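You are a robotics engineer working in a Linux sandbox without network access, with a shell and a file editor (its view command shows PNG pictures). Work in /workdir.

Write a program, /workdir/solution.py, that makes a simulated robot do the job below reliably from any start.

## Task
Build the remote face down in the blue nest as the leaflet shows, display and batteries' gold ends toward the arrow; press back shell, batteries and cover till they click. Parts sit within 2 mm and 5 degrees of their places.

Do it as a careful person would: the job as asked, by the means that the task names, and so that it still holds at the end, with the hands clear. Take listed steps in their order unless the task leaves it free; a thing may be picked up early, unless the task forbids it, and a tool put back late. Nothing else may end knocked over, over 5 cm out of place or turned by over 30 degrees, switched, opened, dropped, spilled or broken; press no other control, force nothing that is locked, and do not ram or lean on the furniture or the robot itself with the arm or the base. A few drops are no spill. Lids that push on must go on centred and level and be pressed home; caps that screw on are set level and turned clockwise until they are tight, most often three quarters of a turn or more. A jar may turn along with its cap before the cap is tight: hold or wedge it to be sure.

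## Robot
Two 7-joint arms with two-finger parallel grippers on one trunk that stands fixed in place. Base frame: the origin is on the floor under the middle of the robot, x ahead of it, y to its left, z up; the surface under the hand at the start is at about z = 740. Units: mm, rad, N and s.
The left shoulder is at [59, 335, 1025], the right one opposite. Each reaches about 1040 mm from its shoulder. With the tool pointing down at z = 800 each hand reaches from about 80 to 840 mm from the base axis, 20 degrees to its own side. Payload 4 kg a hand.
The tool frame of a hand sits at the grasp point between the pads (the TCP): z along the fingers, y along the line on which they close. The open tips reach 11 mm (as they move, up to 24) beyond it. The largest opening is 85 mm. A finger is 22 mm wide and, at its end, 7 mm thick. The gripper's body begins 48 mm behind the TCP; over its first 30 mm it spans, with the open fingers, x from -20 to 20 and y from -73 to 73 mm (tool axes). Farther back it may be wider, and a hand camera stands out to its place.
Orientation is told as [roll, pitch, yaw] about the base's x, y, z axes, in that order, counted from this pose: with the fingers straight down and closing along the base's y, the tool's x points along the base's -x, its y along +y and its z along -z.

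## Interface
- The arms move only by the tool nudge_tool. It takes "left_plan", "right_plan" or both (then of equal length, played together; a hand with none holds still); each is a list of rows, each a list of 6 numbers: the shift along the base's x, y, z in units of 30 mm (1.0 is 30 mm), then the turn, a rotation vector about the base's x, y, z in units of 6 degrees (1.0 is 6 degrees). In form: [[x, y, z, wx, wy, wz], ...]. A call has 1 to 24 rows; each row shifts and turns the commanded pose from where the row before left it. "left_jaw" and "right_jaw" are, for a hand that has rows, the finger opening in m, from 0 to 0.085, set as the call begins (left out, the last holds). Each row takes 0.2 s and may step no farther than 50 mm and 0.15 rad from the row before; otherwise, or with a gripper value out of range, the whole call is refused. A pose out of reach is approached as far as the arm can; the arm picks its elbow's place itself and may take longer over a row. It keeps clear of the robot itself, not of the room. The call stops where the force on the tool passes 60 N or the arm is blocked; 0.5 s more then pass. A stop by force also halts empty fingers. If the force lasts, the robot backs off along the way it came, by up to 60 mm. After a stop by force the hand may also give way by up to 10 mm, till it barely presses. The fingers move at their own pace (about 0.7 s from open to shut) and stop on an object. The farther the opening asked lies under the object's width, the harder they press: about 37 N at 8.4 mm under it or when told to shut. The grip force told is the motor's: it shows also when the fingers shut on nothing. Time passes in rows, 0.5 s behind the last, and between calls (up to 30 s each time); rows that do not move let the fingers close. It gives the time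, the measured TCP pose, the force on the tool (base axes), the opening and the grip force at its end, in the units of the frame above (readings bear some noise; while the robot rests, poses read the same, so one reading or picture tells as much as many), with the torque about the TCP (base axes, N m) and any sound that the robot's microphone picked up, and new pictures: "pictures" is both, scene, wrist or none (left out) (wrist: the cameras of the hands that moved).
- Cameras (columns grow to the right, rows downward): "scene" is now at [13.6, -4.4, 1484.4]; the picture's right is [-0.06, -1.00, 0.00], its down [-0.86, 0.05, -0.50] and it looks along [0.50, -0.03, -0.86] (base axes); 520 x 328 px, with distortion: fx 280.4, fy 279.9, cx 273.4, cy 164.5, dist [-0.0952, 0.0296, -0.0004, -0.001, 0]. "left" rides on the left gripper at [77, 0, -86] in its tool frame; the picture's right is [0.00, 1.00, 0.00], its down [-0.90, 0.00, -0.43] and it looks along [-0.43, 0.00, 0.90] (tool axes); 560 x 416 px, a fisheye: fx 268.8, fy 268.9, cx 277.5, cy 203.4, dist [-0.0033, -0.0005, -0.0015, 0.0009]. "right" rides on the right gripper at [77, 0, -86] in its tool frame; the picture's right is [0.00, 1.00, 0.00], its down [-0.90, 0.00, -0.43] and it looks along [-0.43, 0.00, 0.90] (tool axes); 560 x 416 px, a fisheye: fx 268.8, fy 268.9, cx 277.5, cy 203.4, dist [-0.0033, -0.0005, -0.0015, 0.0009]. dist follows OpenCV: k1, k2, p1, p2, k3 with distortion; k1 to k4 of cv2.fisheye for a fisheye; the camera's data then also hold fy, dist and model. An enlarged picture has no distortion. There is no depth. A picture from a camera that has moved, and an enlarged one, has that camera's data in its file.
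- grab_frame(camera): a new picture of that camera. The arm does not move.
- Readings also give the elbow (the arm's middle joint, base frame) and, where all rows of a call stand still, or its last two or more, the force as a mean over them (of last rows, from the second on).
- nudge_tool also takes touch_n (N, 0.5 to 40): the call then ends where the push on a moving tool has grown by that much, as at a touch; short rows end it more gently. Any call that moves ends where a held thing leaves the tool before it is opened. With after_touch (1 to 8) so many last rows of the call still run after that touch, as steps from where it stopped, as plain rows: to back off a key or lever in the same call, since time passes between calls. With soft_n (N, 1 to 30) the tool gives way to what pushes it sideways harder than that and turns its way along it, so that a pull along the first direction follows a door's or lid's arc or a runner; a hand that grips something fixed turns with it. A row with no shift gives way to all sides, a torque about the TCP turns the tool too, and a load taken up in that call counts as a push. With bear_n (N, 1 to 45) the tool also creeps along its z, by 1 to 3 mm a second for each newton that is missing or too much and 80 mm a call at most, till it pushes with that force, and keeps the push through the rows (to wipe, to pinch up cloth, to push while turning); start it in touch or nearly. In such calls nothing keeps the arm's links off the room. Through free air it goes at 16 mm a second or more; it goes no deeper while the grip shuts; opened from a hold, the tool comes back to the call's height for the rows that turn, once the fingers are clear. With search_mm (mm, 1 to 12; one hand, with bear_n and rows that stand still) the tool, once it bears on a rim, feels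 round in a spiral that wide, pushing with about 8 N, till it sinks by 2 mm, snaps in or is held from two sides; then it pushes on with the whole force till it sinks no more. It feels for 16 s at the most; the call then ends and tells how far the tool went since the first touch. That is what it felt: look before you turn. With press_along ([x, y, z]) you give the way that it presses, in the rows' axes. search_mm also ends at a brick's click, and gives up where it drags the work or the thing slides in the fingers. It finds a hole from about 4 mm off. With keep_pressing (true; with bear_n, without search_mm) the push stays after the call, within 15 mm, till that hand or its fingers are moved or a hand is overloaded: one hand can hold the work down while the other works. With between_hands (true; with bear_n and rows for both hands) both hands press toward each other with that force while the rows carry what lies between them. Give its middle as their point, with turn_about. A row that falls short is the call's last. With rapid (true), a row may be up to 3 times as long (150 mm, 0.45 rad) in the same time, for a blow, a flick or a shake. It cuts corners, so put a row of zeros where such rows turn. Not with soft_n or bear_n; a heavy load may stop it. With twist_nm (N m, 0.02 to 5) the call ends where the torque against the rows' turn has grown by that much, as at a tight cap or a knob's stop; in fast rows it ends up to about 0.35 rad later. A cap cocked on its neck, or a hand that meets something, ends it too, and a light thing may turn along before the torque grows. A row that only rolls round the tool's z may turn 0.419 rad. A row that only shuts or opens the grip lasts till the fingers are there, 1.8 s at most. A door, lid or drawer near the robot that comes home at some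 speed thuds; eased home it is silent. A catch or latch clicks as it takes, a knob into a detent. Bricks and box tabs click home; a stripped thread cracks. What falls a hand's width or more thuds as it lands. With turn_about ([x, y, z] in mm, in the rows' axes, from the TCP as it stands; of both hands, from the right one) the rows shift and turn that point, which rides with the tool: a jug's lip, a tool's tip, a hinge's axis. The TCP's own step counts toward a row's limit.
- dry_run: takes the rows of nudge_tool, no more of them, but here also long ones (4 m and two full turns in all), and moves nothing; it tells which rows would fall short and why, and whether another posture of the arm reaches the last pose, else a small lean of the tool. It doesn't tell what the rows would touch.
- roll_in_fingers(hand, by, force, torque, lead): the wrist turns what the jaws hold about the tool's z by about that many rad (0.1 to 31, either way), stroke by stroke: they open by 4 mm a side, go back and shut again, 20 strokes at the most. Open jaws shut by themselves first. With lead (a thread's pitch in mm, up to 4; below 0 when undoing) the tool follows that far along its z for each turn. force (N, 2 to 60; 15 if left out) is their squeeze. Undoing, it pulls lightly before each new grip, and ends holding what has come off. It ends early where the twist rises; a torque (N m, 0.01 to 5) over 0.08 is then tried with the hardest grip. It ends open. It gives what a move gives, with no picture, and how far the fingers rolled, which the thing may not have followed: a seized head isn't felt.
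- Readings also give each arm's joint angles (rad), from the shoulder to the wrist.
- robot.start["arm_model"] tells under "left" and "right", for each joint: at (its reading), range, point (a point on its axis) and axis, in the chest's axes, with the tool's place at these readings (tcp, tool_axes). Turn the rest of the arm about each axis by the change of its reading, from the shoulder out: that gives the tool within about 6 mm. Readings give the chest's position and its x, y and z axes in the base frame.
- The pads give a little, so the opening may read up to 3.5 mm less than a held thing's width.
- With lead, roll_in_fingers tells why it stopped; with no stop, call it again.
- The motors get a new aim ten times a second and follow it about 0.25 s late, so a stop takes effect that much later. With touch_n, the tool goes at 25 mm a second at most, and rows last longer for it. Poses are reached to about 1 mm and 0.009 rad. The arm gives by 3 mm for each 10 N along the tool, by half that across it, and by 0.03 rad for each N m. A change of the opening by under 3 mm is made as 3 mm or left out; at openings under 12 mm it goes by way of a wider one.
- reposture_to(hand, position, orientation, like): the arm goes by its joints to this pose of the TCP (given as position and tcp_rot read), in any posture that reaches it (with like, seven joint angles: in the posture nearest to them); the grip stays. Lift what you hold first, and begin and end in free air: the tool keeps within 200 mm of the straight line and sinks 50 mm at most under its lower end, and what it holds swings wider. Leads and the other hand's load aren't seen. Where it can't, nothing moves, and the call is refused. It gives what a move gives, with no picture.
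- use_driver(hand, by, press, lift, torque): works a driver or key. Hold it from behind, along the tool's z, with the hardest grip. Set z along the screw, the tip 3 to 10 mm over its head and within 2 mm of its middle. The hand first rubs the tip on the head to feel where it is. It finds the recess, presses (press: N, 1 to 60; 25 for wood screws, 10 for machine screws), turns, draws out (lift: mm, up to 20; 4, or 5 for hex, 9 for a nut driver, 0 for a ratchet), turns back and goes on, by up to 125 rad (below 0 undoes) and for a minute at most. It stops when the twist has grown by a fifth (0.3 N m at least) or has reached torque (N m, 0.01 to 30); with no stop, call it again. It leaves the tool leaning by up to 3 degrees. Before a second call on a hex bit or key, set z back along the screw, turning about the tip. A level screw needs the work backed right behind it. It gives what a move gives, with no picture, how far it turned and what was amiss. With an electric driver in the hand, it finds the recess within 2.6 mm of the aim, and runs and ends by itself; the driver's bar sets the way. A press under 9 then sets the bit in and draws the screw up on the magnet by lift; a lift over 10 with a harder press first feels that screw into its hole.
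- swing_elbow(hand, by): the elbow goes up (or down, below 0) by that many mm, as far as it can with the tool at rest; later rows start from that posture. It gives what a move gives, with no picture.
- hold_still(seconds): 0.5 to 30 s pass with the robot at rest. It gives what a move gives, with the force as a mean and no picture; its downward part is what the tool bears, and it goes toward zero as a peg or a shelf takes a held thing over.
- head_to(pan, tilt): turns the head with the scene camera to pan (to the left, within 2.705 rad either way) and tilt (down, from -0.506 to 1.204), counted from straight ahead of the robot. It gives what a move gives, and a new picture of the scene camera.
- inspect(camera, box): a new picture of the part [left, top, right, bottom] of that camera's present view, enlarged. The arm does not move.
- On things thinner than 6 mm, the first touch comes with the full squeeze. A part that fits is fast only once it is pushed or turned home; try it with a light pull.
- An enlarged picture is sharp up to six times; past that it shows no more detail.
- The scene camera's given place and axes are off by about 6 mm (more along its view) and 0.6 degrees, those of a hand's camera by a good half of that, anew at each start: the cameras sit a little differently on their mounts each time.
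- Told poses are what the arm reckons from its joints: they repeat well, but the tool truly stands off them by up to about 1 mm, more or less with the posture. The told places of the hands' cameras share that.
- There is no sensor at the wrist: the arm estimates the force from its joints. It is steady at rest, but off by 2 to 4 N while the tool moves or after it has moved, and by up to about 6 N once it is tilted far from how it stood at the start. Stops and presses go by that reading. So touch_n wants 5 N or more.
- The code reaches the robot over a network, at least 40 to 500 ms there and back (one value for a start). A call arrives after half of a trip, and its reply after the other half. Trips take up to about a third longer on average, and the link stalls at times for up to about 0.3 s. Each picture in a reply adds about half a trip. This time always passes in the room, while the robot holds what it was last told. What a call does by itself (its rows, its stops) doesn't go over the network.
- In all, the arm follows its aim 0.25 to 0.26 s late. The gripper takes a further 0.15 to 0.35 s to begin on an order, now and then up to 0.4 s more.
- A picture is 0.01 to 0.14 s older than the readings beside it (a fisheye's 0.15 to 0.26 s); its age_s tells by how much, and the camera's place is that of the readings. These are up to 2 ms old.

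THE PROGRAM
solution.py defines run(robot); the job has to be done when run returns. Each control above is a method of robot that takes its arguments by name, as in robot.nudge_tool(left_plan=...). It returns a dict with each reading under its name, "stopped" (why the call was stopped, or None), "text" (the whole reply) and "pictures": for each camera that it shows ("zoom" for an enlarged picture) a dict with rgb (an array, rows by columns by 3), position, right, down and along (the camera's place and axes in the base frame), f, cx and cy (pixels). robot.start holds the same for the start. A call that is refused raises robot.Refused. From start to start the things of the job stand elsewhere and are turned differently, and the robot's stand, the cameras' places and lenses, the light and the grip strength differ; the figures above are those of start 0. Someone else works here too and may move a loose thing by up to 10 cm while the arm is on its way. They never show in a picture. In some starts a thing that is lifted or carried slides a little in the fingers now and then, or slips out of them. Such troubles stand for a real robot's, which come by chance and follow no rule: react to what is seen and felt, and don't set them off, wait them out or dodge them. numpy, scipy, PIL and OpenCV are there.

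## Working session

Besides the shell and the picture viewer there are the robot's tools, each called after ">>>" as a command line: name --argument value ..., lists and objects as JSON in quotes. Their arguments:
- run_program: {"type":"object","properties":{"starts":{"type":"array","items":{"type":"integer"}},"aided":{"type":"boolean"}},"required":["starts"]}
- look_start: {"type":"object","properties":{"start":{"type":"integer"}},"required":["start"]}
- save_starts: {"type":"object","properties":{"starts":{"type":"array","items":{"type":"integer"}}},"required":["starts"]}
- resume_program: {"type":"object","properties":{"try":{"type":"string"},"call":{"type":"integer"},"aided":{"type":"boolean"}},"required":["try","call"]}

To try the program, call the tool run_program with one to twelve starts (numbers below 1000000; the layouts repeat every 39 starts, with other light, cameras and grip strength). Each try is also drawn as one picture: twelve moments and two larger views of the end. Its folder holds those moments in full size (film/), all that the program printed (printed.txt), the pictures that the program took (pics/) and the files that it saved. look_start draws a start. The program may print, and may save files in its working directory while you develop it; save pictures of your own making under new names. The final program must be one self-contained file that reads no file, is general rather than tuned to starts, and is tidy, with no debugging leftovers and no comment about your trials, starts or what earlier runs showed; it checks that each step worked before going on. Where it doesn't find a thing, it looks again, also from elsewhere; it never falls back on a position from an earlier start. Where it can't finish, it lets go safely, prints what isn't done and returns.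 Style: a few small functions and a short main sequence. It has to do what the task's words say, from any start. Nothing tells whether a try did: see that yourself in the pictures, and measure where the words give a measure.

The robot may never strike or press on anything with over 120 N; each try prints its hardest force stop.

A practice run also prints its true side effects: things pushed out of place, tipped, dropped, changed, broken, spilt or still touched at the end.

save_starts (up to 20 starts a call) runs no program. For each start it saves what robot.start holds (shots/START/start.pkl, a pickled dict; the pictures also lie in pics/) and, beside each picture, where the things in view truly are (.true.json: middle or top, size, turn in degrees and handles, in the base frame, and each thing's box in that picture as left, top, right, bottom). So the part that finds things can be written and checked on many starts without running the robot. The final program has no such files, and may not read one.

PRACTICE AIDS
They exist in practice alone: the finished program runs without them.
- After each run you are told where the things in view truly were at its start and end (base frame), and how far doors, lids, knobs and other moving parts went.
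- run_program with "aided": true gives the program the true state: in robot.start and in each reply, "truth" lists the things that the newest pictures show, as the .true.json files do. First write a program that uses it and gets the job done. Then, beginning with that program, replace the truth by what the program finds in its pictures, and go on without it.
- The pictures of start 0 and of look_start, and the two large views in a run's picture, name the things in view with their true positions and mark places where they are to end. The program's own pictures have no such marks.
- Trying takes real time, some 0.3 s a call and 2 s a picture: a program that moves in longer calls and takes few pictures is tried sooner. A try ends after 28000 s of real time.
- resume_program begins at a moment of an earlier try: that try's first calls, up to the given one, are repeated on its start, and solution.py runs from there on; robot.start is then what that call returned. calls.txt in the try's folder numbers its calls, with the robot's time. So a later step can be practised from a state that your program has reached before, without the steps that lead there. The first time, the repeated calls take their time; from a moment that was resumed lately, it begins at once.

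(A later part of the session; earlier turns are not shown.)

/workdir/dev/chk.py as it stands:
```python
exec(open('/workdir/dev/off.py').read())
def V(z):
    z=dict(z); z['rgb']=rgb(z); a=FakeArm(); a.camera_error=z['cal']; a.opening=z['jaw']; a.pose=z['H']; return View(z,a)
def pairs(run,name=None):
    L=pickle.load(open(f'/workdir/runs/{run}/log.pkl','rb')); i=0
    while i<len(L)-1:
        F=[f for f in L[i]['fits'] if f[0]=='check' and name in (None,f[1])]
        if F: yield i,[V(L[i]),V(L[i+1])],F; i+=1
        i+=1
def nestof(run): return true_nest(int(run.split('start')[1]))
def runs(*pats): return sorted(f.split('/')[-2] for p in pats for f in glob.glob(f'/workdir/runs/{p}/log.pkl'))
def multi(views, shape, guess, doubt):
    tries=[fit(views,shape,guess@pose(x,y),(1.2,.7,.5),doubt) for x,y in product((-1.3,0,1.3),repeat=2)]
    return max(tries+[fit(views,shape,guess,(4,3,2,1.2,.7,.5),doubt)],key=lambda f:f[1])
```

```bash
cd /workdir && cat src/2_vision.py src/9_debug.py; cat build.sh lg.sh dev/sum.sh dev/stop_display.py dev/mkexp.sh dev/aid.py
```

```text
# ---------------------------------------------------------------- seeing


def soft(value, low, high):
    return np.clip((value - low) / (high - low), 0, 1)


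def sample(image, pixels):
    return cv2.remap(image, pixels.astype(np.float32), None, cv2.INTER_LINEAR, borderMode=cv2.BORDER_REPLICATE)


class View:
    """An enlarged picture, with the camera that took it and, for a hand's camera, the arm."""

    def __init__(self, picture, arm=None):
        self.arm, self.rgb = arm, picture['rgb']
        self.focal, self.centre = picture['f'], np.array([picture['cx'], picture['cy']])
        self.told = camera_pose(picture)
        self.smooth = cv2.GaussianBlur(self.rgb.astype(np.float32) + 8, (0, 0), 1.0)
        self.light = np.log(self.smooth)
        self.clear = np.pad(np.ones(np.subtract(self.rgb.shape[:2], 10), np.uint8), 5)
        if arm:
            self.hand, self.opening = arm.pose, arm.opening

    @property
    def camera(self):
        return self.told @ self.arm.camera_error if self.arm else self.told

    def pixels(self, points):
        seen = carried(inv(self.camera), points)
        return self.centre + self.focal * seen[..., :2] / np.maximum(seen[..., 2:], 1)

    def shows(self, points):
        """Which points lie in the picture and not behind the gripper or a blanked thing."""
        column, row = np.moveaxis(self.pixels(points).clip(0, np.array(self.clear.shape[::-1]) - 1).astype(int), -1, 0)
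        clear = self.clear[row, column] > 0
        if self.arm:
            eye = carried(inv(self.hand), self.camera[:3, 3])
            ray = carried(inv(self.hand), points) - eye
            for x in (-12, 12):
                share = (x - eye[0]) / np.maximum(ray[..., 0], 1e-3)
                gap, z = self.opening / 2 - abs(eye[1] + share * ray[..., 1]), eye[2] + share * ray[..., 2]
                clear &= (share > 1) | (z < -tip(self.opening) - 1) | (gap > np.where(z > 15, min(8, self.opening / 8), 0.7)) & (z < 42)
        return clear

    def blank(self, shape, T):
        """Leaves out what lies behind a thing from now on."""
        length, width, height = np.add(shape.size, 1)
        corners = product((-length, length), (-width, width), (shape.underside[0, 2], height))
        cv2.fillConvexPoly(self.clear, cv2.convexHull(self.pixels(carried(T, list(corners))).astype(np.int32)), 0)

    @cached_property
    def tints(self):
        """Red and blue against green, and lightness, all counted from the table's."""
        red, green, blue = np.moveaxis(self.light, 2, 0)
        tints = np.dstack([red - green, blue - green, (red + green + blue) / 3])
        table = tints[(abs(tints[..., 0] + 0.18) < 0.1) & (abs(tints[..., 1] + 0.1) < 0.07)]
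        return tints - (np.median(table, 0) if len(table) > 3000 else [-0.18, -0.1, np.median(tints[..., 2])])


def camera_pose(picture):
    left, _, right = np.linalg.svd(np.column_stack([picture['right'], picture['down'], picture['along']]))
    T = pose(*picture['position'])
    T[:3, :3] = left @ right
    return T


def colour_share(tints, colour):
    """From 0 to 1, how surely the tints are of that colour."""
    red, blue, light = np.moveaxis(tints, -1, 0)
    tests = {
        'other': lambda: 1 - tests['white'](),
        'white': lambda: soft(np.hypot(red - 0.15, blue - 0.1), 0.11, 0.06) * soft(light, -0.3, 0.1),
        'grey': lambda: soft(np.hypot(red - 0.09, blue - 0.16), 0.1, 0.05) * soft(light, -0.3, -0.05),
        'blue': lambda: soft(blue - red, 0.25, 0.45) * soft(blue, 0.2, 0.3),
        'green': lambda: soft(red + blue, -0.05, -0.25) * soft(red, 0.1, 0),
        'gold': lambda: soft(red - blue, 0.4, 0.7) * soft(2 * red + 1.6 * blue, 0.1, -0.1),
        'orange': lambda: soft(red - blue, 0.3, 0.55) * soft(red, 0.3, 0.4) * soft(2 * red + 1.6 * blue, 0, 0.2),
        'red': lambda: soft(red, 0.3, 0.55) * soft(blue, -0.1, 0.05)}
    return tests[colour]().astype(np.float32)


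def outline(shape, T, eye):
    """The edge samples as they stand out for an eye: points and tangents in the part's frame, and shades.
    Where a side shows as so thin a strip that its two edges cannot be told apart, they are left out."""
    eye = carried(inv(T), eye)
    roll = pose(roll=np.degrees(np.arctan2(-eye[1], eye[2])) if shape.rolls else 0)[:3, :3]
    eye = eye @ roll
    x, y, low, high, nx, ny, shade = shape.edges.T
    strip = (nx * (eye[0] - x) + ny * (eye[1] - y)) * (high - low) / eye[2]
    plain = (strip < 0.3) | (strip > 1.1) | (shade >= RED)
    points, tangents = np.c_[x, y, np.where(strip > 0, low, high)], np.c_[-ny, nx, 0 * nx]
    return points[plain] @ roll.T, tangents[plain] @ roll.T, shade[plain].astype(int)


def peak(curves, merit):
    """For each curve, the place and height of its summit of most merit; the height is 0 where it has none."""
    before, here, after = curves[:, :-2], curves[:, 1:-1], curves[:, 2:]
    merit = merit[:, 1:-1] * (here >= before) * (here >= after)
    best = np.arange(len(curves)), merit.argmax(1)
    before, here, after = before[best], here[best], after[best]
    return best[1] + 1 + np.clip((before - after) / np.minimum(before - 2 * here + after, -1e-6) / 2, -0.5, 0.5), here * (merit[best] > 0)


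def match(view, shape, T, reach):
    """Seeks each edge sample within reach of where T puts it. Gives the samples in view, the pixels at which they
    were found, their normals per mm and how clear they were."""
    points, tangents, shade = outline(shape, T, view.camera[:3, 3])
    shown = view.shows(carried(T, points))
    if shown.sum() < 3:
        return np.zeros((0, 3)), np.zeros((0, 2)), np.zeros((0, 2)), np.zeros(0)
    points, tangents, shade = points[shown], tangents[shown], shade[shown]
    pixels = view.pixels(carried(T, points))
    along = view.pixels(carried(T, points + tangents)) - pixels
    along /= norm(along, axis=1, keepdims=True)
    inward = np.c_[along[:, 1], -along[:, 0]]
    scale = view.focal / carried(inv(view.camera) @ T, points)[:, 2].clip(20)
    span = int(reach * np.median(scale)) + 4
    steps = np.arange(-span, span + 1)
    tracks = pixels[:, None] + inward[:, None] * steps[:, None]
    profile = sum(sample(view.smooth, tracks + aside * along[:, None]) for aside in (-1.5, 0, 1.5)) / 3
    slope = np.gradient(np.log(profile), axis=1)
    strength = np.where(shade[:, None] == ANY, norm(slope, axis=2) / 1.5, (slope * CONTRASTS[shade, None]).sum(2))
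    rough, height = peak(strength, np.sqrt(strength.clip(0, 0.15)) * np.exp(-(steps / span) ** 2))
    steep = norm(np.gradient(profile, axis=1), axis=2)
    near = (abs(steps + span - rough[:, None]) < 0.7 * scale[:, None] + 1) * steep
    fine, found = peak(steep, near)
    shift = np.where(found > 0, fine, rough) - span
    return points, pixels + inward * shift[:, None], inward / scale[:, None], soft(height, 0.008, 0.03)


def misses(view, T, matched):
    """By how many mm the samples miss the edges that were found."""
    points, pixels, normals, _ = matched
    return ((view.pixels(carried(T, points)) - pixels) * normals).sum(1)


def solve(errors, weights, start, doubt, slack):
    """Least squares that ignores errors far beyond slack, with a pull of the unknowns toward 0 within doubt."""
    x, doubt = np.array(start, float), np.array(doubt, float)
    now = errors(x)
    slopes = np.column_stack([(errors(x + step) - now) / 0.01 for step in np.eye(len(x)) * 0.01])
    for widen in (4, 2, 1, 1):
        trust = weights / (1 + (now / slack / widen) ** 2) / (slack + 0.25) ** 2
        step = -np.linalg.solve((slopes.T * trust) @ slopes + np.diag(doubt ** -2.0), (slopes.T * trust) @ now + x / doubt ** 2)
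        x, now = x + step, now + slopes @ step
    return x


def fit(views, shape, guess, reaches, doubt, shift=(0, 0)):
    """The pose that lays the shape's edges on those in the views, and the share of them that then agree."""
    x = np.r_[shift, 0, 0, 0, 0]
    for reach in reaches:
        matches = [match(view, shape, guess @ pose(*x), reach) for view in views]

        def errors(x):
            T = guess @ pose(*x)
            return np.concatenate([misses(view, T, matched) for view, matched in zip(views, matches)])
        weights = np.concatenate([matched[3] for matched in matches])
        x = solve(errors, weights, x, doubt, reach / 3)
    agree = weights * soft(abs(errors(x)), 0.7, 0.35)
    return guess @ pose(*x), agree.sum() / max(len(agree), len(shape.edges) / 2)


def best_fit(views, shape, guess, doubt):
    """The best of several fits round the guess, since a single one may catch on a neighbouring edge."""
    fits = [fit(views, shape, guess, (1.2, 0.7, 0.5), doubt, shift) for shift in product((0, 1.3, -1.3), repeat=2)]
    return max(fits + [fit(views, shape, guess, (4, 3, 2, 1.2, 0.7, 0.5), doubt)], key=lambda found: found[1])


def calibrate(arm, views, nest):
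    """Finds how the hand's camera sits on its mount from several views of the nest. Gives the nest's pose."""
    x, seen = np.zeros(9), [fit([view], NEST, nest, (10, 6, 3, 1.5, 0.8), (9, 9, 5, 5, 1, 1))[0] for view in views]

    def errors(x):
        arm.camera_error = pose(*x[:6])
        return np.concatenate([misses(view, nest @ pose(x[6], x[7], 0, x[8]), matched) for view, matched in zip(views, matches)])
    for reach in (0.8, 1.5, 0.8, 0.5):
        matches = [match(view, NEST, T, reach) for view, T in zip(views, seen)]
        x = solve(errors, np.concatenate([matched[3] for matched in matches]), x, (4, 4, 4, 0.5, 0.5, 0.5, 20, 20, 9), reach)
        errors(x)
        seen = [nest @ pose(x[6], x[7], 0, x[8])] * len(views)
    return seen[0]


def colour_score(views, shape, T):
    """How well the colours at T are those of the shape."""
    scores = []
    for colour, points in shape.colours.items():
        points = carried(T, points)
        shares = [colour_share(sample(view.tints, view.pixels(points)[None])[0], colour)[view.shows(points)] for view in views]
        scores.append(max(share.sum() / len(points) for share in shares))
    return np.prod(scores)


class Plan:
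    """A view redrawn from straight above at 1 mm a pixel, with how strongly edges run in each of 16 directions."""
    HALF, LEVEL = 330, TABLE + 11

    def __init__(self, view, allowed):
        self.view = view
        ray = view.camera[:3, :3] @ [*(np.array(view.rgb.shape[1::-1]) / 2 - view.centre) / view.focal, 1]
        self.corner = (view.camera[:3, 3] + ray * (self.LEVEL - view.camera[2, 3]) / ray[2])[:2] - self.HALF
        cells = np.moveaxis(np.mgrid[:2 * self.HALF, :2 * self.HALF], 0, 2)
        points = np.dstack([cells + self.corner, np.full(cells.shape[:2], self.LEVEL)])
        pixels, self.shown = view.pixels(points), view.shows(points)
        self.allowed = self.shown & allowed(view.camera[:3, 3], points)
        self.tints = sample(view.tints, pixels)
        light = sample(view.light, pixels)
        slope = np.stack([cv2.Sobel(light, -1, 0, 1), cv2.Sobel(light, -1, 1, 0)], -1) / 8
        steepest = np.take_along_axis(slope, norm(slope, axis=3).argmax(2)[..., None, None], 2)[:, :, 0]
        self.edges = np.stack([self.directions(slope.mean(2), False), self.directions(steepest, True)])

    def directions(self, slope, either_way):
        size = norm(slope, axis=2)
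        clear, layers = soft(size, 0.015, 0.06) * self.shown, []
        for turn in np.arange(16) * np.pi / 8:
            facing = -(slope @ np.float32([np.cos(turn), np.sin(turn)])) / (size + 1e-6)
            layer = clear * soft(abs(facing) if either_way else facing, 0.8, 0.96)
            layers.append(cv2.GaussianBlur(cv2.dilate(np.uint8(255 * layer), np.ones((3, 3))), (0, 0), 1.0))
        return np.stack(layers)

    def search(self, shape, count=3):
        """The likeliest level poses of the shape, with their scores."""
        size = 2 * self.HALF
        shares = {colour: cv2.blur(colour_share(self.tints, colour) * self.allowed, (3, 3)) for colour in shape.colours}
        main, anchor = next(iter(shape.colours.items()))
        anchor = np.mean(anchor, 0)[:2]
        blot = max(3, int(np.ptp(shape.colours[main], axis=0).min(initial=99, where=[True, True, False])))
        cells = 2 * np.argwhere(cv2.blur(shares[main], (blot, blot))[::2, ::2] > 0.3)
        if not len(cells):
            return []
        cells = cells[::1 + len(cells) // 8000] @ [size, 1]
        edges = shape.edges[::1 + len(shape.edges) // 100]
        yaws = np.arange(0, 180 if shape.twin else 360, np.clip(250 / max(shape.size[:2]), 4, 10))
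        scores = np.zeros((len(yaws), len(cells)))
        for score, yaw in zip(scores, yaws):
            turn = pose(yaw=yaw)[:2, :2]

            def taken(image, points, layers=0):
                offsets = np.round((points[:, :2] - anchor) @ turn.T).astype(int) @ [size, 1] + layers * size * size
                return image.ravel().take(cells[:, None] + offsets, mode='clip').mean(1)
            facing = np.degrees(np.arctan2(edges[:, 5], edges[:, 4])) + yaw + 180 * (edges[:, 6] == DARK)
            layers = np.round(facing / 22.5).astype(int) % 16 + 16 * ~np.isin(edges[:, 6], (LIGHT, DARK))
            score += taken(self.edges, edges, layers) / 255
            score += sum(taken(shares[c], np.array(p)) for c, p in shape.colours.items()) / len(shares) / 2
        found = []
        for _ in range(count):
            i, j = np.unravel_index(scores.argmax(), scores.shape)
            at = pose(*(self.corner + divmod(cells[j], size)), self.LEVEL - shape.edges[:, 3].mean(), yaws[i])
            found.append((scores[i, j], at @ pose(*-anchor)))
            near = np.hypot(cells // size - cells[j] // size, cells % size - cells[j] % size) < 12
            scores[np.ix_(abs((yaws - yaws[i] + 180) % 360 - 180) < 30, near)] = 0
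        return found


def candidates(plans, shape):
    """Poses at which the plans' views may show the shape, with their scores, the best first."""
    views, found = [plan.view for plan in plans], []
    hits = sorted(((score, T, plan.view) for plan in plans for score, T in plan.search(shape)), key=lambda hit: -hit[0])
    for _, T, view in hits[:12]:
        ray = T[:3, 3] - view.camera[:3, 3]
        near = [v for v in views if v.shows(carried(T, shape.edges[:, :3])).mean() > 0.5] or [view]
        guesses = [pose(*ray * (TABLE + height - T[2, 3]) / ray[2]) @ T for height in (1, 7, 13, 19)]
        T, agreement = max((fit(near, shape, guess, (4, 3, 2, 1.2, 0.7), (5, 5, 4, 8, shape.sway, shape.sway)) for guess in guesses), key=lambda f: f[1])
        if TABLE - 6 < T[2, 3] < TABLE + 42 and tilt(T) < 40:
            found.append((agreement * (0.3 + 0.7 * colour_score(near, shape, T)), T))
    return sorted(found, key=lambda f: -f[0])


# ================= DEBUG (not part of the final program)
import pickle, traceback, time as _time, sys as _sys
np.set_printoptions(suppress=True, linewidth=220, precision=2)
import io
_out, _print = io.StringIO(), print
def print(*a): _print(*a, file=_out)
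LOG, TAG, B, MOVES = [], ['start'], [None], []
def _rel(T):
    b = B[0]
    return six(inv(b.nest) @ T).round(1) if b and b.nest is not None and T is not None else None
_read = Arm.read
def _read2(self, reply):
    self.reply = reply
    return _read(self, reply)
Arm.read = _read2
_look = Arm.look
def _look2(self, target, size):
    v = _look(self, target, size)
    v.index = len(LOG)
    LOG.append(dict(rgb=v.rgb, f=v.focal, cx=v.centre[0], cy=v.centre[1], position=v.told[:3, 3], right=v.told[:3, 0], down=v.told[:3, 1], along=v.told[:3, 2],
                    tag=' '.join(TAG[-2:]), hand=self.name, H=v.hand, jaw=v.opening, truth=self.reply.get('truth'), fits=[], cal=self.camera_error))
    return v
Arm.look = _look2
_move = Arm.move
def _move2(self, *g, **k):
    try:
        return _move(self, *g, **k)
    finally:
        r = self.reply; h = self.name
        MOVES.append((h, self.pose, r[h + '_elbow'], r[h + '_joint angles'], B[0].nest if B[0] else None))
        heard = [l for l in r['text'].split('\n') if 'heard' in l]
        if r['stopped'] or heard or 'touch_n' in k or 'bear_n' in k or (not g and 'opening' in k) or (g and norm(g[-1][:3, 3] - self.pose[:3, 3]) > 2):
            print(f"      mv {h[0]} t{r['time']:.0f}", _rel(self.pose), 'miss', (self.pose[:3, 3] - g[-1][:3, 3]).round(1) if g else '', 'F', r[h + '_wrist_force'], 'w', r[h + '_grip_width'], r[h + '_finger_force'], (r['stopped'] or '')[:90 if 'search_mm' not in k else 400], heard or '', r['text'][:300].replace(chr(10), '|') if 'bear_n' in k else '')
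Arm.move = _move2

_rep = Arm.unfold
def _rep2(self):
    _rep(self); print('      unfold', self.name, six(self.pose).round(), self.reply[self.name + '_joint angles'], self.reply['stopped'])
Arm.unfold = _rep2
_fit = fit
NAMES = {id(v): k for k, v in list(globals().items()) if isinstance(v, Shape)}
NAMES.update({id(v): NAMES[id(k)] for k, v in IN_PLACE.items()})
def fit(views, shape, guess, *a, **k):
    T, q = _fit(views, shape, guess, *a, **k)
    who = _sys._getframe(1).f_code.co_name
    if who == 'measure_grip': NAMES[id(shape)] = NAMES[id(B[0].held[0].shape)]
    if who not in ('<genexpr>', '<listcomp>', 'candidates', 'calibrate', 'best_fit'): _note(who, views, shape, guess, T, q)
    return T, q
def _note(who, views, shape, guess, T, q):
    for v in views:
        if hasattr(v, 'index'): LOG[v.index]['fits'].append((who, NAMES.get(id(shape)), T, q, guess))
    print(f"      fit {who} {NAMES.get(id(shape))} {[getattr(v, 'index', -1) for v in views]} q{q:.2f}", _rel(T), 'd', six(inv(guess) @ T).round(1))
_best_fit = best_fit
def best_fit(views, shape, guess, *a):
    T, q = _best_fit(views, shape, guess, *a)
    _note(_sys._getframe(1).f_code.co_name, views, shape, guess, T, q)
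    return T, q
def _wrap(name):
    f = globals()[name]
    def g(*a, **k):
        part = next((x for x in a if isinstance(x, Part)), None)
        if isinstance(a[0], Bench): B[0] = a[0]
        gr = next((x for x in a if isinstance(x, Grasp)), None)
        if name == 'untangle': print('      caught', six(inv(a[1].pose) @ a[2].pose).round(1), 'wedged', a[2].wedged)
        print('  ' * (len(TAG) - 1) + name, part.name if part else '', (gr.arm.name, six(gr.hand).round(1), gr.width, round(gr.cost, 1)) if gr else '')
        TAG.append(name + (' ' + part.name.split()[0] if part else ''))
        try:
            return f(*a, **k)
        finally:
            TAG.pop()
            b = B[0]
            if name == 'locate' and part.pose is not None:
                off = b.offset(part, part.pose)
                print('      =>', part.name, NAMES[id(part.shape)], _rel(part.pose), ('off %s' % off.round(1)) if norm(off[:2]) < 30 else '')
            if name == 'take_stock' and b.nest is not None:
                print('nest', six(b.nest), 'leaflet', _rel(b.leaflet), [six(arm.camera_error) for arm in b.arms])
                for p in b.parts: print('   ', p.name, NAMES[id(p.shape)], _rel(p.pose))
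    globals()[name] = g
for _n in ('take_stock', 'measure_nest', 'survey', 'locate', 'pick', 'insert', 'set_aside', 'press', 'stand_up', 'slide', 'untangle', 'brace', 'push_out'):
    if _n in globals(): _wrap(_n)
_run = run
def run(robot):
    try:
        _run(robot)
    except Exception:
        traceback.print_exc(file=_out)
    finally:
        for z in LOG: z['rgb'] = cv2.imencode('.jpg', np.ascontiguousarray(z['rgb']), [1, 97])[1]
        pickle.dump(LOG, open('log.pkl', 'wb'))
        pickle.dump(MOVES, open('moves.pkl', 'wb'))
        b = B[0]
        if b: pickle.dump(dict(nest=b.nest, leaflet=b.leaflet, cal=[a.camera_error for a in b.arms], parts=[(NAMES[id(p.shape)], p.pose) for p in b.parts]), open('state.pkl', 'wb'))
        print('cpu', round(_time.process_time()), 'MB', __import__('resource').getrusage(0).ru_maxrss // 1024, 'pictures', len(LOG), 'done', [p.name for p in b.parts if p.done] if b else None)
        open('dbg.txt', 'w').write(_out.getvalue())
        _print(_out.getvalue().splitlines()[-2][:60])
#!/bin/sh
# build.sh [debug]
cd /workdir && cat src/[1-5]_*.py > solution.py
[ "$1" = debug ] && cat src/9_debug.py >> solution.py
python -m py_compile solution.py && wc -l solution.py
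#!/bin/sh
# lg.sh RUN from-pattern nlines : compact log
awk -v p="$2" '$0~p{f=1} f' runs/$1/dbg.txt | grep -vE "fit (check|drift|follow)" | sed -E 's/ +/ /g; s/\[ /[/g; s/np.float64//; s/array//; s/stopped in row [0-9]+ \((left|right) hand\): /!/; s/the force on the tool changed.*/touch/' | cut -c1-${4:-150} | head -${3:-40}
#!/bin/sh
# sum.sh RUNPREFIX : setbacks and unusual steps per start
for d in /workdir/runs/$1_start*; do
  echo "== ${d##*/}: $(grep -E '^(The remote|Not in|Traceback)' $d/dbg.txt | cut -c1-50) | $(tail -n1 $d/dbg.txt | cut -d' ' -f1-6) | minq $(grep -oE 'fit (pick|measure_grip) [A-Z_]+ \[[0-9]+\] q[0-9.]+' $d/dbg.txt | awk '{print $5, $2, $3}' | sort | head -1)"
  grep -E "^ *(Setback|Giving|set_aside|coax|stand_up|untangle|survey|press|pick)" $d/dbg.txt | sed -E "s/^ +//; s/\('(l|r)[a-z]+'.*, \(?(np.float64\()?(-?[0-9.]+)\)*$/\1\3/; s/stopped in row [0-9]+ \((left|right) hand\): /!/; s/; the commanded.*//; s/the (left|right) arm did not get through: /\1 /; s/^pick ([a-z]+).* ([lr][-0-9.]+)$/\1:\2/; s/^(press|set_aside|coax|stand_up|untangle) ([a-z]+).*/\1(\2)/; s/Setback: (.*)/<\1>/; s/ +$//" | tail -n +2 | tr '\n' ' ' | cut -c1-${2:-700}; echo
done
_advance = advance
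def advance(bench, part):
    if part.name == 'keypad': raise Hopeless('trial ends')
    _advance(bench, part)
#!/bin/sh
# mkexp.sh FILE : solution.py = source + aid harness + experiment
cd /workdir; cat src/[1-5]_*.py dev/aid.py $1 > solution.py
np.set_printoptions(suppress=True, linewidth=220, precision=1)
import pickle
PICS = []
def arms(robot):
    out = []
    for n in ('left', 'right'):
        a = Arm.__new__(Arm); a.clicks, a.awry = 0, False; a.robot, a.name, a.side = robot, n, 1 if n == 'left' else -1
        a.shoulder = np.array([60.0, 330.0 * a.side, 1025.0]); a.read(robot.hold_still(seconds=0.5)); a.aim = a.pose; a.camera_error = np.eye(4)
        a.lens = robot.grab_frame(camera=n)['pictures'][n]; out.append(a)
    return out
def truths(robot, cams=('scene', 'left')):
    return {x['name']: x for c in cams for x in robot.grab_frame(camera=c)['truth']}
def tp(t): return pose(*t['centre'][:2], t['foot_top_z'][0], t['yaw'] + 90)
def say(robot, tag, a, r, host):
    t = truths(robot)
    rel = six(inv(tp(t[host])) @ tp(t['display']))[[0, 1, 3]].round() if host in t and 'display' in t else None
    print(tag, 'F', r[a.name + '_wrist_force'], 'w', a.opening, a.pose[:3, 3], 'rel', rel, [(t[n]['foot_top_z'], t[n]['tilt']) for n in ('display', host) if n in t], (r['stopped'] or '')[30:60])
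    return t
def shot(a, p, size, tag):
    PICS.append(dict(rgb=a.look(np.array(p, float), size).rgb, tag=tag)); pickle.dump(PICS, open('log.pkl', 'wb'))
def take(a, H, w, sq=8):
    a.move(cruising(a.aim), cruising(H), raised(H, 15), opening=w + 7, rest=2)
    a.move(raised(H, -0.5), step=3, touch_n=7); a.move(opening=w - sq, rest=5)
def put(a, H, w):
    a.move(raised(a.aim, 10), step=4); a.move(cruising(a.aim), cruising(H), raised(H, 18), rest=2)
    a.move(raised(H, -3), step=2, touch_n=6); a.move(opening=w + 6, rest=4); a.move(raised(a.aim, 50), step=10)
def bring(robot, a, host, G, w, goal):
    for i in range(3):
        try:
            take(a, tp(truths(robot)[host]) @ G, w); print('grip', a.opening)
            return put(a, goal @ G, w)
        except Setback as e:
            print(e); a.move(raised(a.aim, 40), opening=w + 7)
```

```bash
cd /workdir && for s in 7 0; do echo "=== $s"; ./lg.sh 052_start$s 'untangle' 75 170; done
```

```text
=== 7
untangle front shell 
 set_aside front shell 
 pick front shell ('left', ([0. , -0. , 21.3, -0. , 0. , -0. ]), 50.6, (-0.2))
 fit pick FRONT [22] q0.82 [32.6 185.7 -0.1 -95.5 0.1 0.2] d [0.5 0.6 0.1 -0. -0.1 0. ]
 mv l t139 [32.6 185.5 20.3 -95.4 0.4 0.2] miss [0.1 -0.2 -0.2] F [-1.2, -1.4, 2.3] w 56.3 0.1 
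 mv l t142 [32.9 185.4 20.6 -95.6 0.4 0.3] miss F [-1.1, -1.4, 2.8] w 50.4 18.5 
 mv l t157 [-200.7 -94.7 8.9 -0. 0.1 0. ] miss [-0.6 -0.2 3.2] F [-0.6, 1.0, 1.2] w 50.4 18.2 !touch
 mv l t159 [-199.8 -94.8 8.9 -0.5 0.1 0. ] miss F [-1.5, -0.6, -0.2] w 56.3 0.1 
locate front shell 
 => front shell FRONT [-200.8 -94.3 -12.2 -0.2 -0.1 -0.6] 
locate display 
 => display DISPLAY [-231.8 -79.5 -12. 94.8 -0.1 -1.6] 
 caught [-31. 14.6 0.5 95. -0.8 -1.6] wedged True
untangle front shell 
 brace front shell 
 set_aside front shell 
 pick front shell ('right', ([0. , -0. , 21.6, -0. , 0. , 0. ]), 50.6, (1.2))
 fit pick FRONT [29] q0.85 [-200.4 -95.5 -12.2 -0.4 -0.1 -0.6] d [0.4 -1.3 -0. -0.2 0. 0. ]
 mv r t191 [-200.6 -95.2 8.6 -0.4 0. -0.8] miss [-0.2 0.1 -0.1] F [0.5, 1.3, -0.4] w 57.1 0.0 
 mv r t193 [-200.4 -95. 9.6 -0.3 -0.1 -0.6] miss F [-0.3, 1.5, 2.2] w 50.4 17.3 
 mv r t203 [-132.7 -104.8 9.2 -89.7 -0.1 -0.2] miss [0.2 0.7 1.4] F [-2.0, 1.7, 1.5] w 50.4 18.5 
 mv r t204 [-132.9 -105.2 8.4 -89.7 -0.1 0.3] miss F [1.8, 1.8, -0.4] w 56.0 0.1 
locate front shell 
 => front shell FRONT [-133.2 -105.5 -12.1 -89.4 -0.4 0.7] 
locate display 
 => display DISPLAY [-118.3 -74.2 -11.9 5.5 -0.4 -0.7] 
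 caught [-31.1 15.3 0.3 94.9 0.3 -0.2] wedged True
untangle front shell 
 push_out front shell 
 mv r t225 [-144.3 -74.4 15.6 0.3 21.5 -0.5] miss [0.7 -0.1 4.4] F [0.4, 2.5, 2.4] w 0.0 15.9 !touch
 mv r t226 [-144.4 -74.2 15.1 0.4 21.5 -0.5] miss [-0.1 0.2 5.5] F [-2.0, 0.5, 11.9] w 0.0 16.3 
 mv r t231 [-129. -72.2 15. 1.2 23. -0.4] miss [-12.7 1.8 5.4] F [-19.1, -0.2, 13.8] w 0.0 15.8 
 mv r t235 [-128. -71.6 15.2 1.8 25.3 -0.8] miss [-27.1 2.3 5.6] F [-36.6, -1.6, 17.9] w 0.0 15.6 
 mv r t257 [-127.2 -71.2 15.1 1.8 25.5 -0.9] miss [-27.9 2.7 5.5] F [-37.1, -1.0, 17.0] w 0.0 16.2 
 mv r t279 [-126.6 -71. 15. 1.7 25.5 -0.9] miss [-28. 2.8 5.4] F [-37.6, -0.2, 17.4] w 0.0 16.3 
 mv r t300 [-126.5 -70.8 15. 1.7 25.6 -0.9] miss [-28. 3. 5.4] F [-37.3, 0.1, 17.6] w 0.0 16.0 
 mv r t322 [-126.4 -70.5 15.2 1.7 25.6 -0.9] miss [-28.1 3.3 5.6] F [-37.4, 0.3, 17.7] w 0.0 15.2 
 mv r t344 [-126.4 -70.5 15.3 1.7 25.6 -0.9] miss [-28.1 3.3 5.7] F [-37.4, 0.2, 17.7] w 0.0 15.9 
 mv r t376 [-188.7 -73.9 15.1 0.6 20.9 -0.2] miss [2.7 1. 5.5] F [5.2, 3.0, 9.0] w 0.0 16.2 
 mv r t378 [-192.2 -75.2 35. 0.6 21.3 -0.4] miss [-0.8 -0.3 0.4] F [0.3, 2.2, -1.7] w 0.0 21.1 
locate front shell 
 => front shell FRONT [-177.3 -103.3 -11.9 -88.5 -0.1 0.4] 
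pick front shell ('right', ([0. , 0. , 21.3, -0. , 0. , 0. ]), 50.6, (-0.0))
 fit pick FRONT [36] q0.83 [-176.9 -103.4 -11.9 -88.5 -0.1 0.4] d [0.1 0.4 -0. -0. -0. -0. ]
 mv r t394 [-176.8 -103.2 8.6 -88.5 0. 0.4] miss [0.2 0.2 -0.1] F [1.1, 0.6, 0.4] w 56.8 0.0 
 mv r t396 [-176.9 -103.1 9.6 -88.3 -0.2 0.5] miss F [-1.8, 1.0, 2.8] w 50.4 17.3 
insert 
 fit measure_grip FRONT [37] q0.78 [-0.1 0.2 25.2 -0.1 0.1 0.1] d [-0.5 0.4 0.1 0.2 0. 0. ]
 fit measure_grip FRONT [37] q0.79 [-0.1 0.2 25.2 -0.1 0.1 0.1] d [-0.6 0.4 0.1 0.2 0.1 0.1]
 fit measure_grip FRONT [38] q0.82 [0.6 0.4 10.9 -0.1 0.2 0. ] d [0.3 -0.2 0.1 0. 0.1 0.1]
 fit measure_grip FRONT [38] q0.82 [0.6 0.4 10.9 -0.1 0.2 0.1] d [0.3 -0.2 0.1 -0. 0.1 0.2]
 mv r t408 [-0.1 0.6 23.8 0.1 -0.1 -0. ] miss [-0.2 0.6 5.5] F [-0.2, 0.5, 0.6] w 50.4 17.1 !touch
 mv r t410 [0.1 -0.2 24.7 0. -0.5 -0.3] miss F [0.6, 2.0, -1.9] w 55.7 0.1 
locate front shell 
 => front shell FRONT [-0. 0. 0.9 0.2 -0.1 3. ] off [-0. 0. 0.9 0.2 -0.1 3. ]
locate display 
 => display DISPLAY [-31.4 16.9 2. 93.5 -1.7 -0.4] 
set_aside display 
 pick display ('left', ([0. , -0. , 23.4, -90. , 0. , 0. ]), 44, (7.5))
 fit pick DISPLAY [47] q0.96 [-31.5 18.5 2. 93.2 -1.7 -0.4] d [1.6 -0.1 0. -0.2 -0. 0. ]
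 mv l t453 [-31.4 17.6 24.2 3.3 -0.4 1.9] miss [0.2 -0.3 -0.5] F [-1.0, -0.5, 0.7] w 50.4 0.0 
 mv l t456 [-31.5 17.5 25.5 3.3 -0.4 1.3] miss F [-0.5, -1.4, 1.8] w 44.5 17.7 
 mv l t470 [-164.8 -95.3 17.3 -90.4 -0.2 -0.5] miss [0.4 -0.6 8.8] F [-1.2, -0.7, 0.2] w 44.5 17.9 !touch
 mv l t472 [-165.3 -94.4 18.6 -89.8 0.4 -0.5] miss F [-1.0, -1.0, 0.4] w 48.7 0.1 
locate display 
 => display DISPLAY [-166.2 -94.4 -8.1 0.2 -0.3 -5.4] 
set_aside display 
 pick display ('right', ([-0. , 0. , 22.4, 90. , 0. , 0. ]), 44, (-0.0))
 fit pick DISPLAY [50] q0.98 [-165.9 -95.1 -8. -0.2 -0.4 -5.4] d [0.3 -0.7 0. -0.4 0. -0. ]
 mv r t503 [-165.9 -92.8 14.8 89.5 5.3 -0.4] miss [0.2 0.2 1.2] F [-0.5, 0.1, 4.2] w 50.4 0.2 
 mv r t505 [-165.5 -92.2 17.2 89.7 5.3 -0.2] miss F [0.0, 1.9, 0.9] w 40.9 0.0 !the held thing left the tool; the commanded pose is now the 
Setback: the right arm did not get through: !the held thing left the tool; the commanded pose is now the measured one
locate display 
 => display DISPLAY [-162.6 -95.5 -7.7 -0.6 1.2 -6.2] 
set_aside display 
=== 0
untangle front shell 
 set_aside front shell 
 pick front shell ('left', ([0. , -0. , 21.3, 0. , 0. , -0. ]), 50.6, (-0.2))
 fit pick FRONT [22] q0.87 [27. 182.3 0.3 -147.9 0.3 -0.2] d [-0. -0. -0. -0. 0. -0.]
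 mv l t152 [26.8 182. 20.5 -147.8 0.2 0.1] miss [-0.1 -0.2 -0.4] F [1.4, -0.9, 0.2] w 56.2 0.1 
 mv l t154 [26.8 182.1 21.2 -147.8 0.4 0.1] miss F [1.4, -0.8, 0.5] w 50.3 17.8 
 mv l t168 [-234.3 -96. 9.5 0.4 0.2 0.1] miss [0.2 -0.2 3.6] F [1.6, 0.1, 0.5] w 50.3 17.9 !touch
 mv l t170 [-234.3 -96.1 9.6 0.4 0.2 0.1] miss F [1.8, -0.3, -0.5] w 55.9 0.1 
locate front shell 
 => front shell FRONT [-234.9 -95.8 -11.9 0.2 0.4 -0.3] 
locate display 
 => display DISPLAY [-270.1 -113. -11.6 148.3 0.5 -1. ] 
 caught [-35.3 -17.1 -0.1 148.1 0.7 -1.5] wedged True
untangle front shell 
 brace front shell 
 set_aside front shell 
 pick front shell ('right', ([0. , 0. , 21.3, 0. , 0. , -0. ]), 50.6, (-0.0))
 fit pick FRONT [29] q0.86 [-234.1 -96.2 -11.8 0.1 0.3 -0.3] d [0.8 -0.4 0.1 -0.1 -0.1 -0. ]
 mv r t209 [-234.2 -95.8 8.4 0.2 0.6 -0.2] miss [-0.2 0.3 -0.3] F [1.3, -1.7, -1.1] w 57.4 0.0 
 mv r t211 [-234. -95.9 9.4 0.2 0.5 -0.2] miss F [0.3, -1.7, 1.1] w 50.3 18.1 
 mv r t219 [-111.2 -77.3 12.2 4.4 -0.4 -0.1] miss [0.6 0.6 5. ] F [-1.1, 0.6, -0.4] w 50.3 18.1 !touch
 mv r t221 [-112.2 -77.4 12.1 4.4 0.1 -0.1] miss F [0.0, 0.5, -1.0] w 55.5 0.1 
locate front shell 
 => front shell FRONT [-112.2 -77.5 -9.4 4.1 -2.2 -1. ] 
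locate display 
 => display DISPLAY [-146.5 -96.6 -10.4 152.4 2.9 -1.7] 
 caught [-35.6 -16.6 0.1 148.3 0.5 -1.4] wedged True
untangle front shell 
 push_out front shell 
 mv r t244 [-153.8 -73.2 17.4 -85.1 20.8 2.4] miss [0.2 0.2 4.7] F [-0.2, -1.0, 0.3] w 20.4 0.2 !touch
 mv r t245 [-153.5 -73. 16.9 -85.1 20.9 2.5] miss [0.3 0.2 5.5] F [-2.4, -2.6, 9.5] w 20.4 0.9 
 mv r t250 [-151.8 -96.9 17.2 -84.9 21.4 2.6] miss [-0. 4.2 5.8] F [-2.6, 4.9, 8.6] w 20.4 0.9 
 mv r t261 [-150.8 -41.2 16.9 -85.3 20.1 2.8] miss [5.9 -8.6 5.5] F [2.1, -13.1, 9.3] w 18.1 0.6 
 mv r t263 [-157.2 -33.4 36.2 -84.9 21. 2.5] miss [-0.4 -0.8 -0.2] F [-0.6, -1.6, -3.1] w 20.7 0.0 
locate front shell 
 => front shell FRONT [-111.5 -69.7 -11.4 -4.4 0.5 -0.7] 
pick front shell ('left', ([0. , 0. , 21.3, 0. , 0. , 0. ]), 50.6, (0.0))
 fit pick FRONT [36] q0.86 [-111.8 -69.4 -11.4 -4.2 0.5 -0.7] d [-0.4 0.2 -0.1 0.1 -0. 0. ]
 mv l t286 [-111.6 -69. 8.1 -4.4 0.5 -0.9] miss [0. 0.2 -1. ] F [2.5, 0.7, 1.2] w 57.0 0.0 
 mv l t289 [-111.4 -69.3 9.5 -3.9 0.5 -1. ] miss F [1.7, 1.2, 3.1] w 50.3 17.6 
insert 
 fit measure_grip FRONT [37] q0.80 [0.5 0.4 25.6 -0.2 0.1 0.3] d [0.3 0.3 0.1 0.1 0. -0. ]
 fit measure_grip FRONT [37] q0.80 [0.5 0.4 25.7 -0.1 0.1 0.3] d [0.3 0.3 0.2 0.1 0. -0. ]
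 fit measure_grip FRONT [38] q0.80 [-0.4 0.2 11.2 -0.1 0.2 0.3] d [-0.2 -0.2 -0.3 0.1 0.1 0. ]
 fit measure_grip FRONT [38] q0.80 [-0.4 0.2 11.1 -0.1 0.2 0.3] d [-0.2 -0.2 -0.4 0.1 0.1 0. ]
 mv l t299 [0.1 0.4 23.4 0.4 -0.1 -0.9] miss [-0. 0.3 5.5] F [2.0, 1.5, -0.3] w 50.3 17.2 !touch
 mv l t302 [-0.6 0. 24.2 0. -0.1 -0.1] miss F [2.6, 0.2, -0.1] w 55.5 0.0 
locate front shell 
 => front shell FRONT [-0.5 0. 1.5 -0.2 -0.2 -4.1] off [-0.5 0. 1.5 -0.2 -0.2 -4.1]
pick front shell ('left', ([0. , -0. , 21.3, 0. , 0. , 0. ]), 50.6, (-0.0))
 fit pick FRONT [41] q0.85 [-0.7 0.3 1.5 -0. -0.1 -4.1] d [-0.2 0.3 -0. 0.2 0. -0. ]
 mv l t322 [-0.9 1.8 21.7 -0.2 -0.1 -4.2] miss [-0.1 0. -0.4] F [1.7, 0.4, 0.1] w 56.2 0.1 
 mv l t324 [-0.6 1.6 22.7 -0.2 0. -4.3] miss F [2.3, 0.3, 2.8] w 50.3 17.4 
insert 
 fit measure_grip FRONT [42] q0.79 [-0.1 0.2 26.6 0. 0.3 0. ] d [0. 0.5 0.3 0.1 0.5 0.1]
 fit measure_grip FRONT [42] q0.79 [-0.1 0.2 26.7 0. 0.4 0.1] d [0. 0.5 0.3 0.1 0.6 0.2]
 fit measure_grip FRONT [43] q0.80 [-0.1 0.2 10.6 0. -0.2 0.1] d [0.1 -0. 0.1 -0.1 0. 0.1]
 fit measure_grip FRONT [43] q0.80 [-0.1 0.2 10.7 0. -0.1 0.2] d [0.1 -0. 0.1 -0.1 0. 0.2]
 mv l t333 [-0.3 -0.3 24.7 -0.3 -0.2 -0.4] miss [-0.2 -0.1 7. ] F [2.4, 0.4, 0.6] w 50.3 16.6 !touch
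 mv l t336 [0.1 0.5 25.5 0.3 -0.2 -0.3] miss F [1.1, 0.7, 1.0] w 55.5 0.2 
locate front shell 
 => front shell FRONT [-0. 0.1 1.7 -0.1 -0.2 -4.1] off [-0. 0.1 1.7 -0.1 -0.2 -4.1]
pick front shell ('left', ([-0. , 0. , 21.3, -0. , 0. , -0. ]), 50.6, (-0.0))
 fit pick FRONT [46] q0.84 [-0.2 0.1 1.6 -0.1 -0.1 -4.1] d [-0.2 0.1 -0.1 0. 0.1 -0. ]
 mv l t351 [-0.2 1.4 21.8 -0. 0.2 -3.8] miss [0.1 -0.2 -0.3] F [2.0, 1.7, 0.2] w 56.2 0.0 
 mv l t353 [-0.3 1.5 23.1 -0.1 0.1 -4. ] miss F [3.2, 1.3, 4.0] w 50.3 17.7 
insert 
 fit measure_grip FRONT [47] q0.78 [0.4 -0.1 26.3 -0.1 0.2 -0.3] d [0.3 0.3 0.1 -0. 0.1 -0.2]
 fit measure_grip FRONT [47] q0.78 [0.4 -0. 26.3 -0.1 0.3 -0.6] d [0.3 0.3 0.2 -0. 0.2 -0.5]
 fit measure_grip FRONT [48] q0.80 [-0.2 0. 10.2 -0.1 0.2 0.1] d [0. -0.1 0.1 0. -0. -0.1]
 fit measure_grip FRONT [48] q0.80 [-0.2 0. 10.3 -0.1 0.2 -0.1] d [-0. -0.1 0.1 0. 0. -0.3]
 mv l t362 [0.2 -0.5 24.9 0. -0.2 0.5] miss [0.6 -0.2 6.9] F [2.7, -0.5, 0.7] w 50.3 17.6 !touch
 mv l t365 [-1.1 0.4 26.3 0. 0.3 0.5] miss F [0.4, 0.6, -0.6] w 55.5 0.0 
locate front shell 
 => front shell FRONT [-0.6 0.1 1.3 -0.1 -0.2 -4.2] off [-0.6 0.1 1.3 -0.1 -0.2 -4.2]
```

```bash
cd /workdir && cat dev/t_wedge.py dev/fake.py; ls runs/052_start7 runs/052_start7/film; grep -n "" runs/052_start7/calls.txt | sed -n 1,5p; wc -l runs/052_start*/calls.txt
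```

```text
exec(open('/workdir/dev/fake.py').read())
ims=[]
for s in (0,7,16,32,8,11,14,23):
    r=8 if s==11 else s; b=fake(f'042_start{r}'); st=pickle.load(open(f'/workdir/runs/042_start{r}/state.pkl','rb'))
    for p,(n,T) in zip(b.parts,st['parts']): p.shape=globals()[n]; p.pose=T
    display=b.parts[1]; host=b.parts[0] if s in (0,7,16,32) else b.parts[4]
    if host is not b.parts[0]: b.parts[0].done=True
    if s==11: display.pose=host.pose@pose(-20,7,-1.4,-129)
    caught=inv(host.pose)@display.pose
    print('layout',s,'nest',b.nest[:2,3],'caught',six(caught))
    calls=[]
    def set_aside(bench,part,goals=None,worth=remoteness):
        options=grasps(bench,part)[:8]
        cost,grasp,goal=best_way(bench,part,options,sorted(goals,key=worth)[:60],6,worth)
        print('   move',part.name,'cost',round(cost,1),'grasp',round(grasp.cost,1),grasp.arm.name,six(grasp.hand),'to',six(inv(b.nest)@goal), len(goals))
        part.pose=goal; calls.append(part)
    locate=lambda *a:None
    for i in range(4):
        brace(b,host,display)
        if calls[-1] is host: break
    print('   host clash',round(sunk(carried(host.pose,host.shape.underside),b.nest,FIXTURES,0),1),'display',round(sunk(carried(display.pose,[(x,y,2) for x,y,z in DISPLAY.underside]),b.nest,FIXTURES,0),1))
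    F=list(footholds(b,host,caught))[:2]
    for H,w in F: print('   foothold',six(inv(host.pose)@H),round(w,1),[round(b.strain(a,H),1) for a in b.arms])
    im=np.full((700,560,3),255,np.uint8); px=lambda P:np.int32((carried(inv(b.nest),P)[:,[1,0]]*[-1,-1]+[175,0])*1.6)[:,[0,1]]
    def poly(T,x0,x1,y0,y1,c): cv2.polylines(im,[px(carried(T,[(x0,y0,0),(x1,y0,0),(x1,y1,0),(x0,y1,0)]))],True,c,1)
    for bx in FIXTURES: poly(b.nest,*bx[:4],(0,0,255))
    for p in b.others(): poly(p.pose,-p.shape.size[0],p.shape.size[0],-p.shape.size[1],p.shape.size[1],(255,0,0) if p in (host,display) else (0,150,0))
    for H,w in F[:1]:
        for u in px(carried(H,fingertips(w,w))): cv2.circle(im,tuple(map(int,u)),1,(0,0,0),-1)
    cv2.putText(im,str(s),(5,440),0,1,(0,0,0),2); ims.append(im[:460])
mos(ims,'/tmp/m.png',4,480)
"""fake(RUN) -> a Bench as after take_stock, from the debug log"""
exec(open('/workdir/dev/chk.py').read())
import re
def fake(run):
    txt=open(f'/workdir/runs/{run}/dbg.txt').read()
    nums=lambda s:[float(x) for x in s.split()]
    class R: start=None
    R.start={'pictures':{'left':None,'right':None},'text':''}
    for h,s in (('left',1),('right',-1)): R.start.update({h+'_position':[370,280*s,1020],h+'_tcp_rot':[0,0,.3*s],h+'_grip_width':85,h+'_joint angles':[0,0,0,0,0,1,0]})
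    b=Bench(R)
    m=re.search(r'^nest \[(.*?)\] leaflet \[(.*?)\]',txt,re.M); b.nest=b.shell=pose(*nums(m[1])); b.leaflet=b.nest@pose(*nums(m[2]))
    for p in b.parts:
        m=re.search(r'^    '+p.name+r' (\w+) \[(.*?)\]',txt,re.M)
        if m: p.shape=globals()[m[1]]; p.pose=b.nest@pose(*nums(m[2]))
    return b
runs/052_start7:
calls.txt
dbg.txt
film
film.png
log.pkl
moves.pkl
pics
printed.txt
solution.py
state.pkl

runs/052_start7/film:
00_0s.png
01_34s.png
02_77s.png
03_135s.png
04_199s.png
05_299s.png
06_390s.png
07_548s.png
08_756s.png
09_934s.png
10_1092s.png
11_1225s.png
1:1 2.3 s reposture_to
2:2 4.3 s reposture_to
3:3 5.5 s head_to
4:4 5.8 s inspect
5:5 8.4 s nudge_tool
  929 runs/052_start0/calls.txt
  213 runs/052_start11/calls.txt
  263 runs/052_start14/calls.txt
  263 runs/052_start16/calls.txt
  583 runs/052_start23/calls.txt
  553 runs/052_start7/calls.txt
  219 runs/052_start8/calls.txt
 3023 total
```

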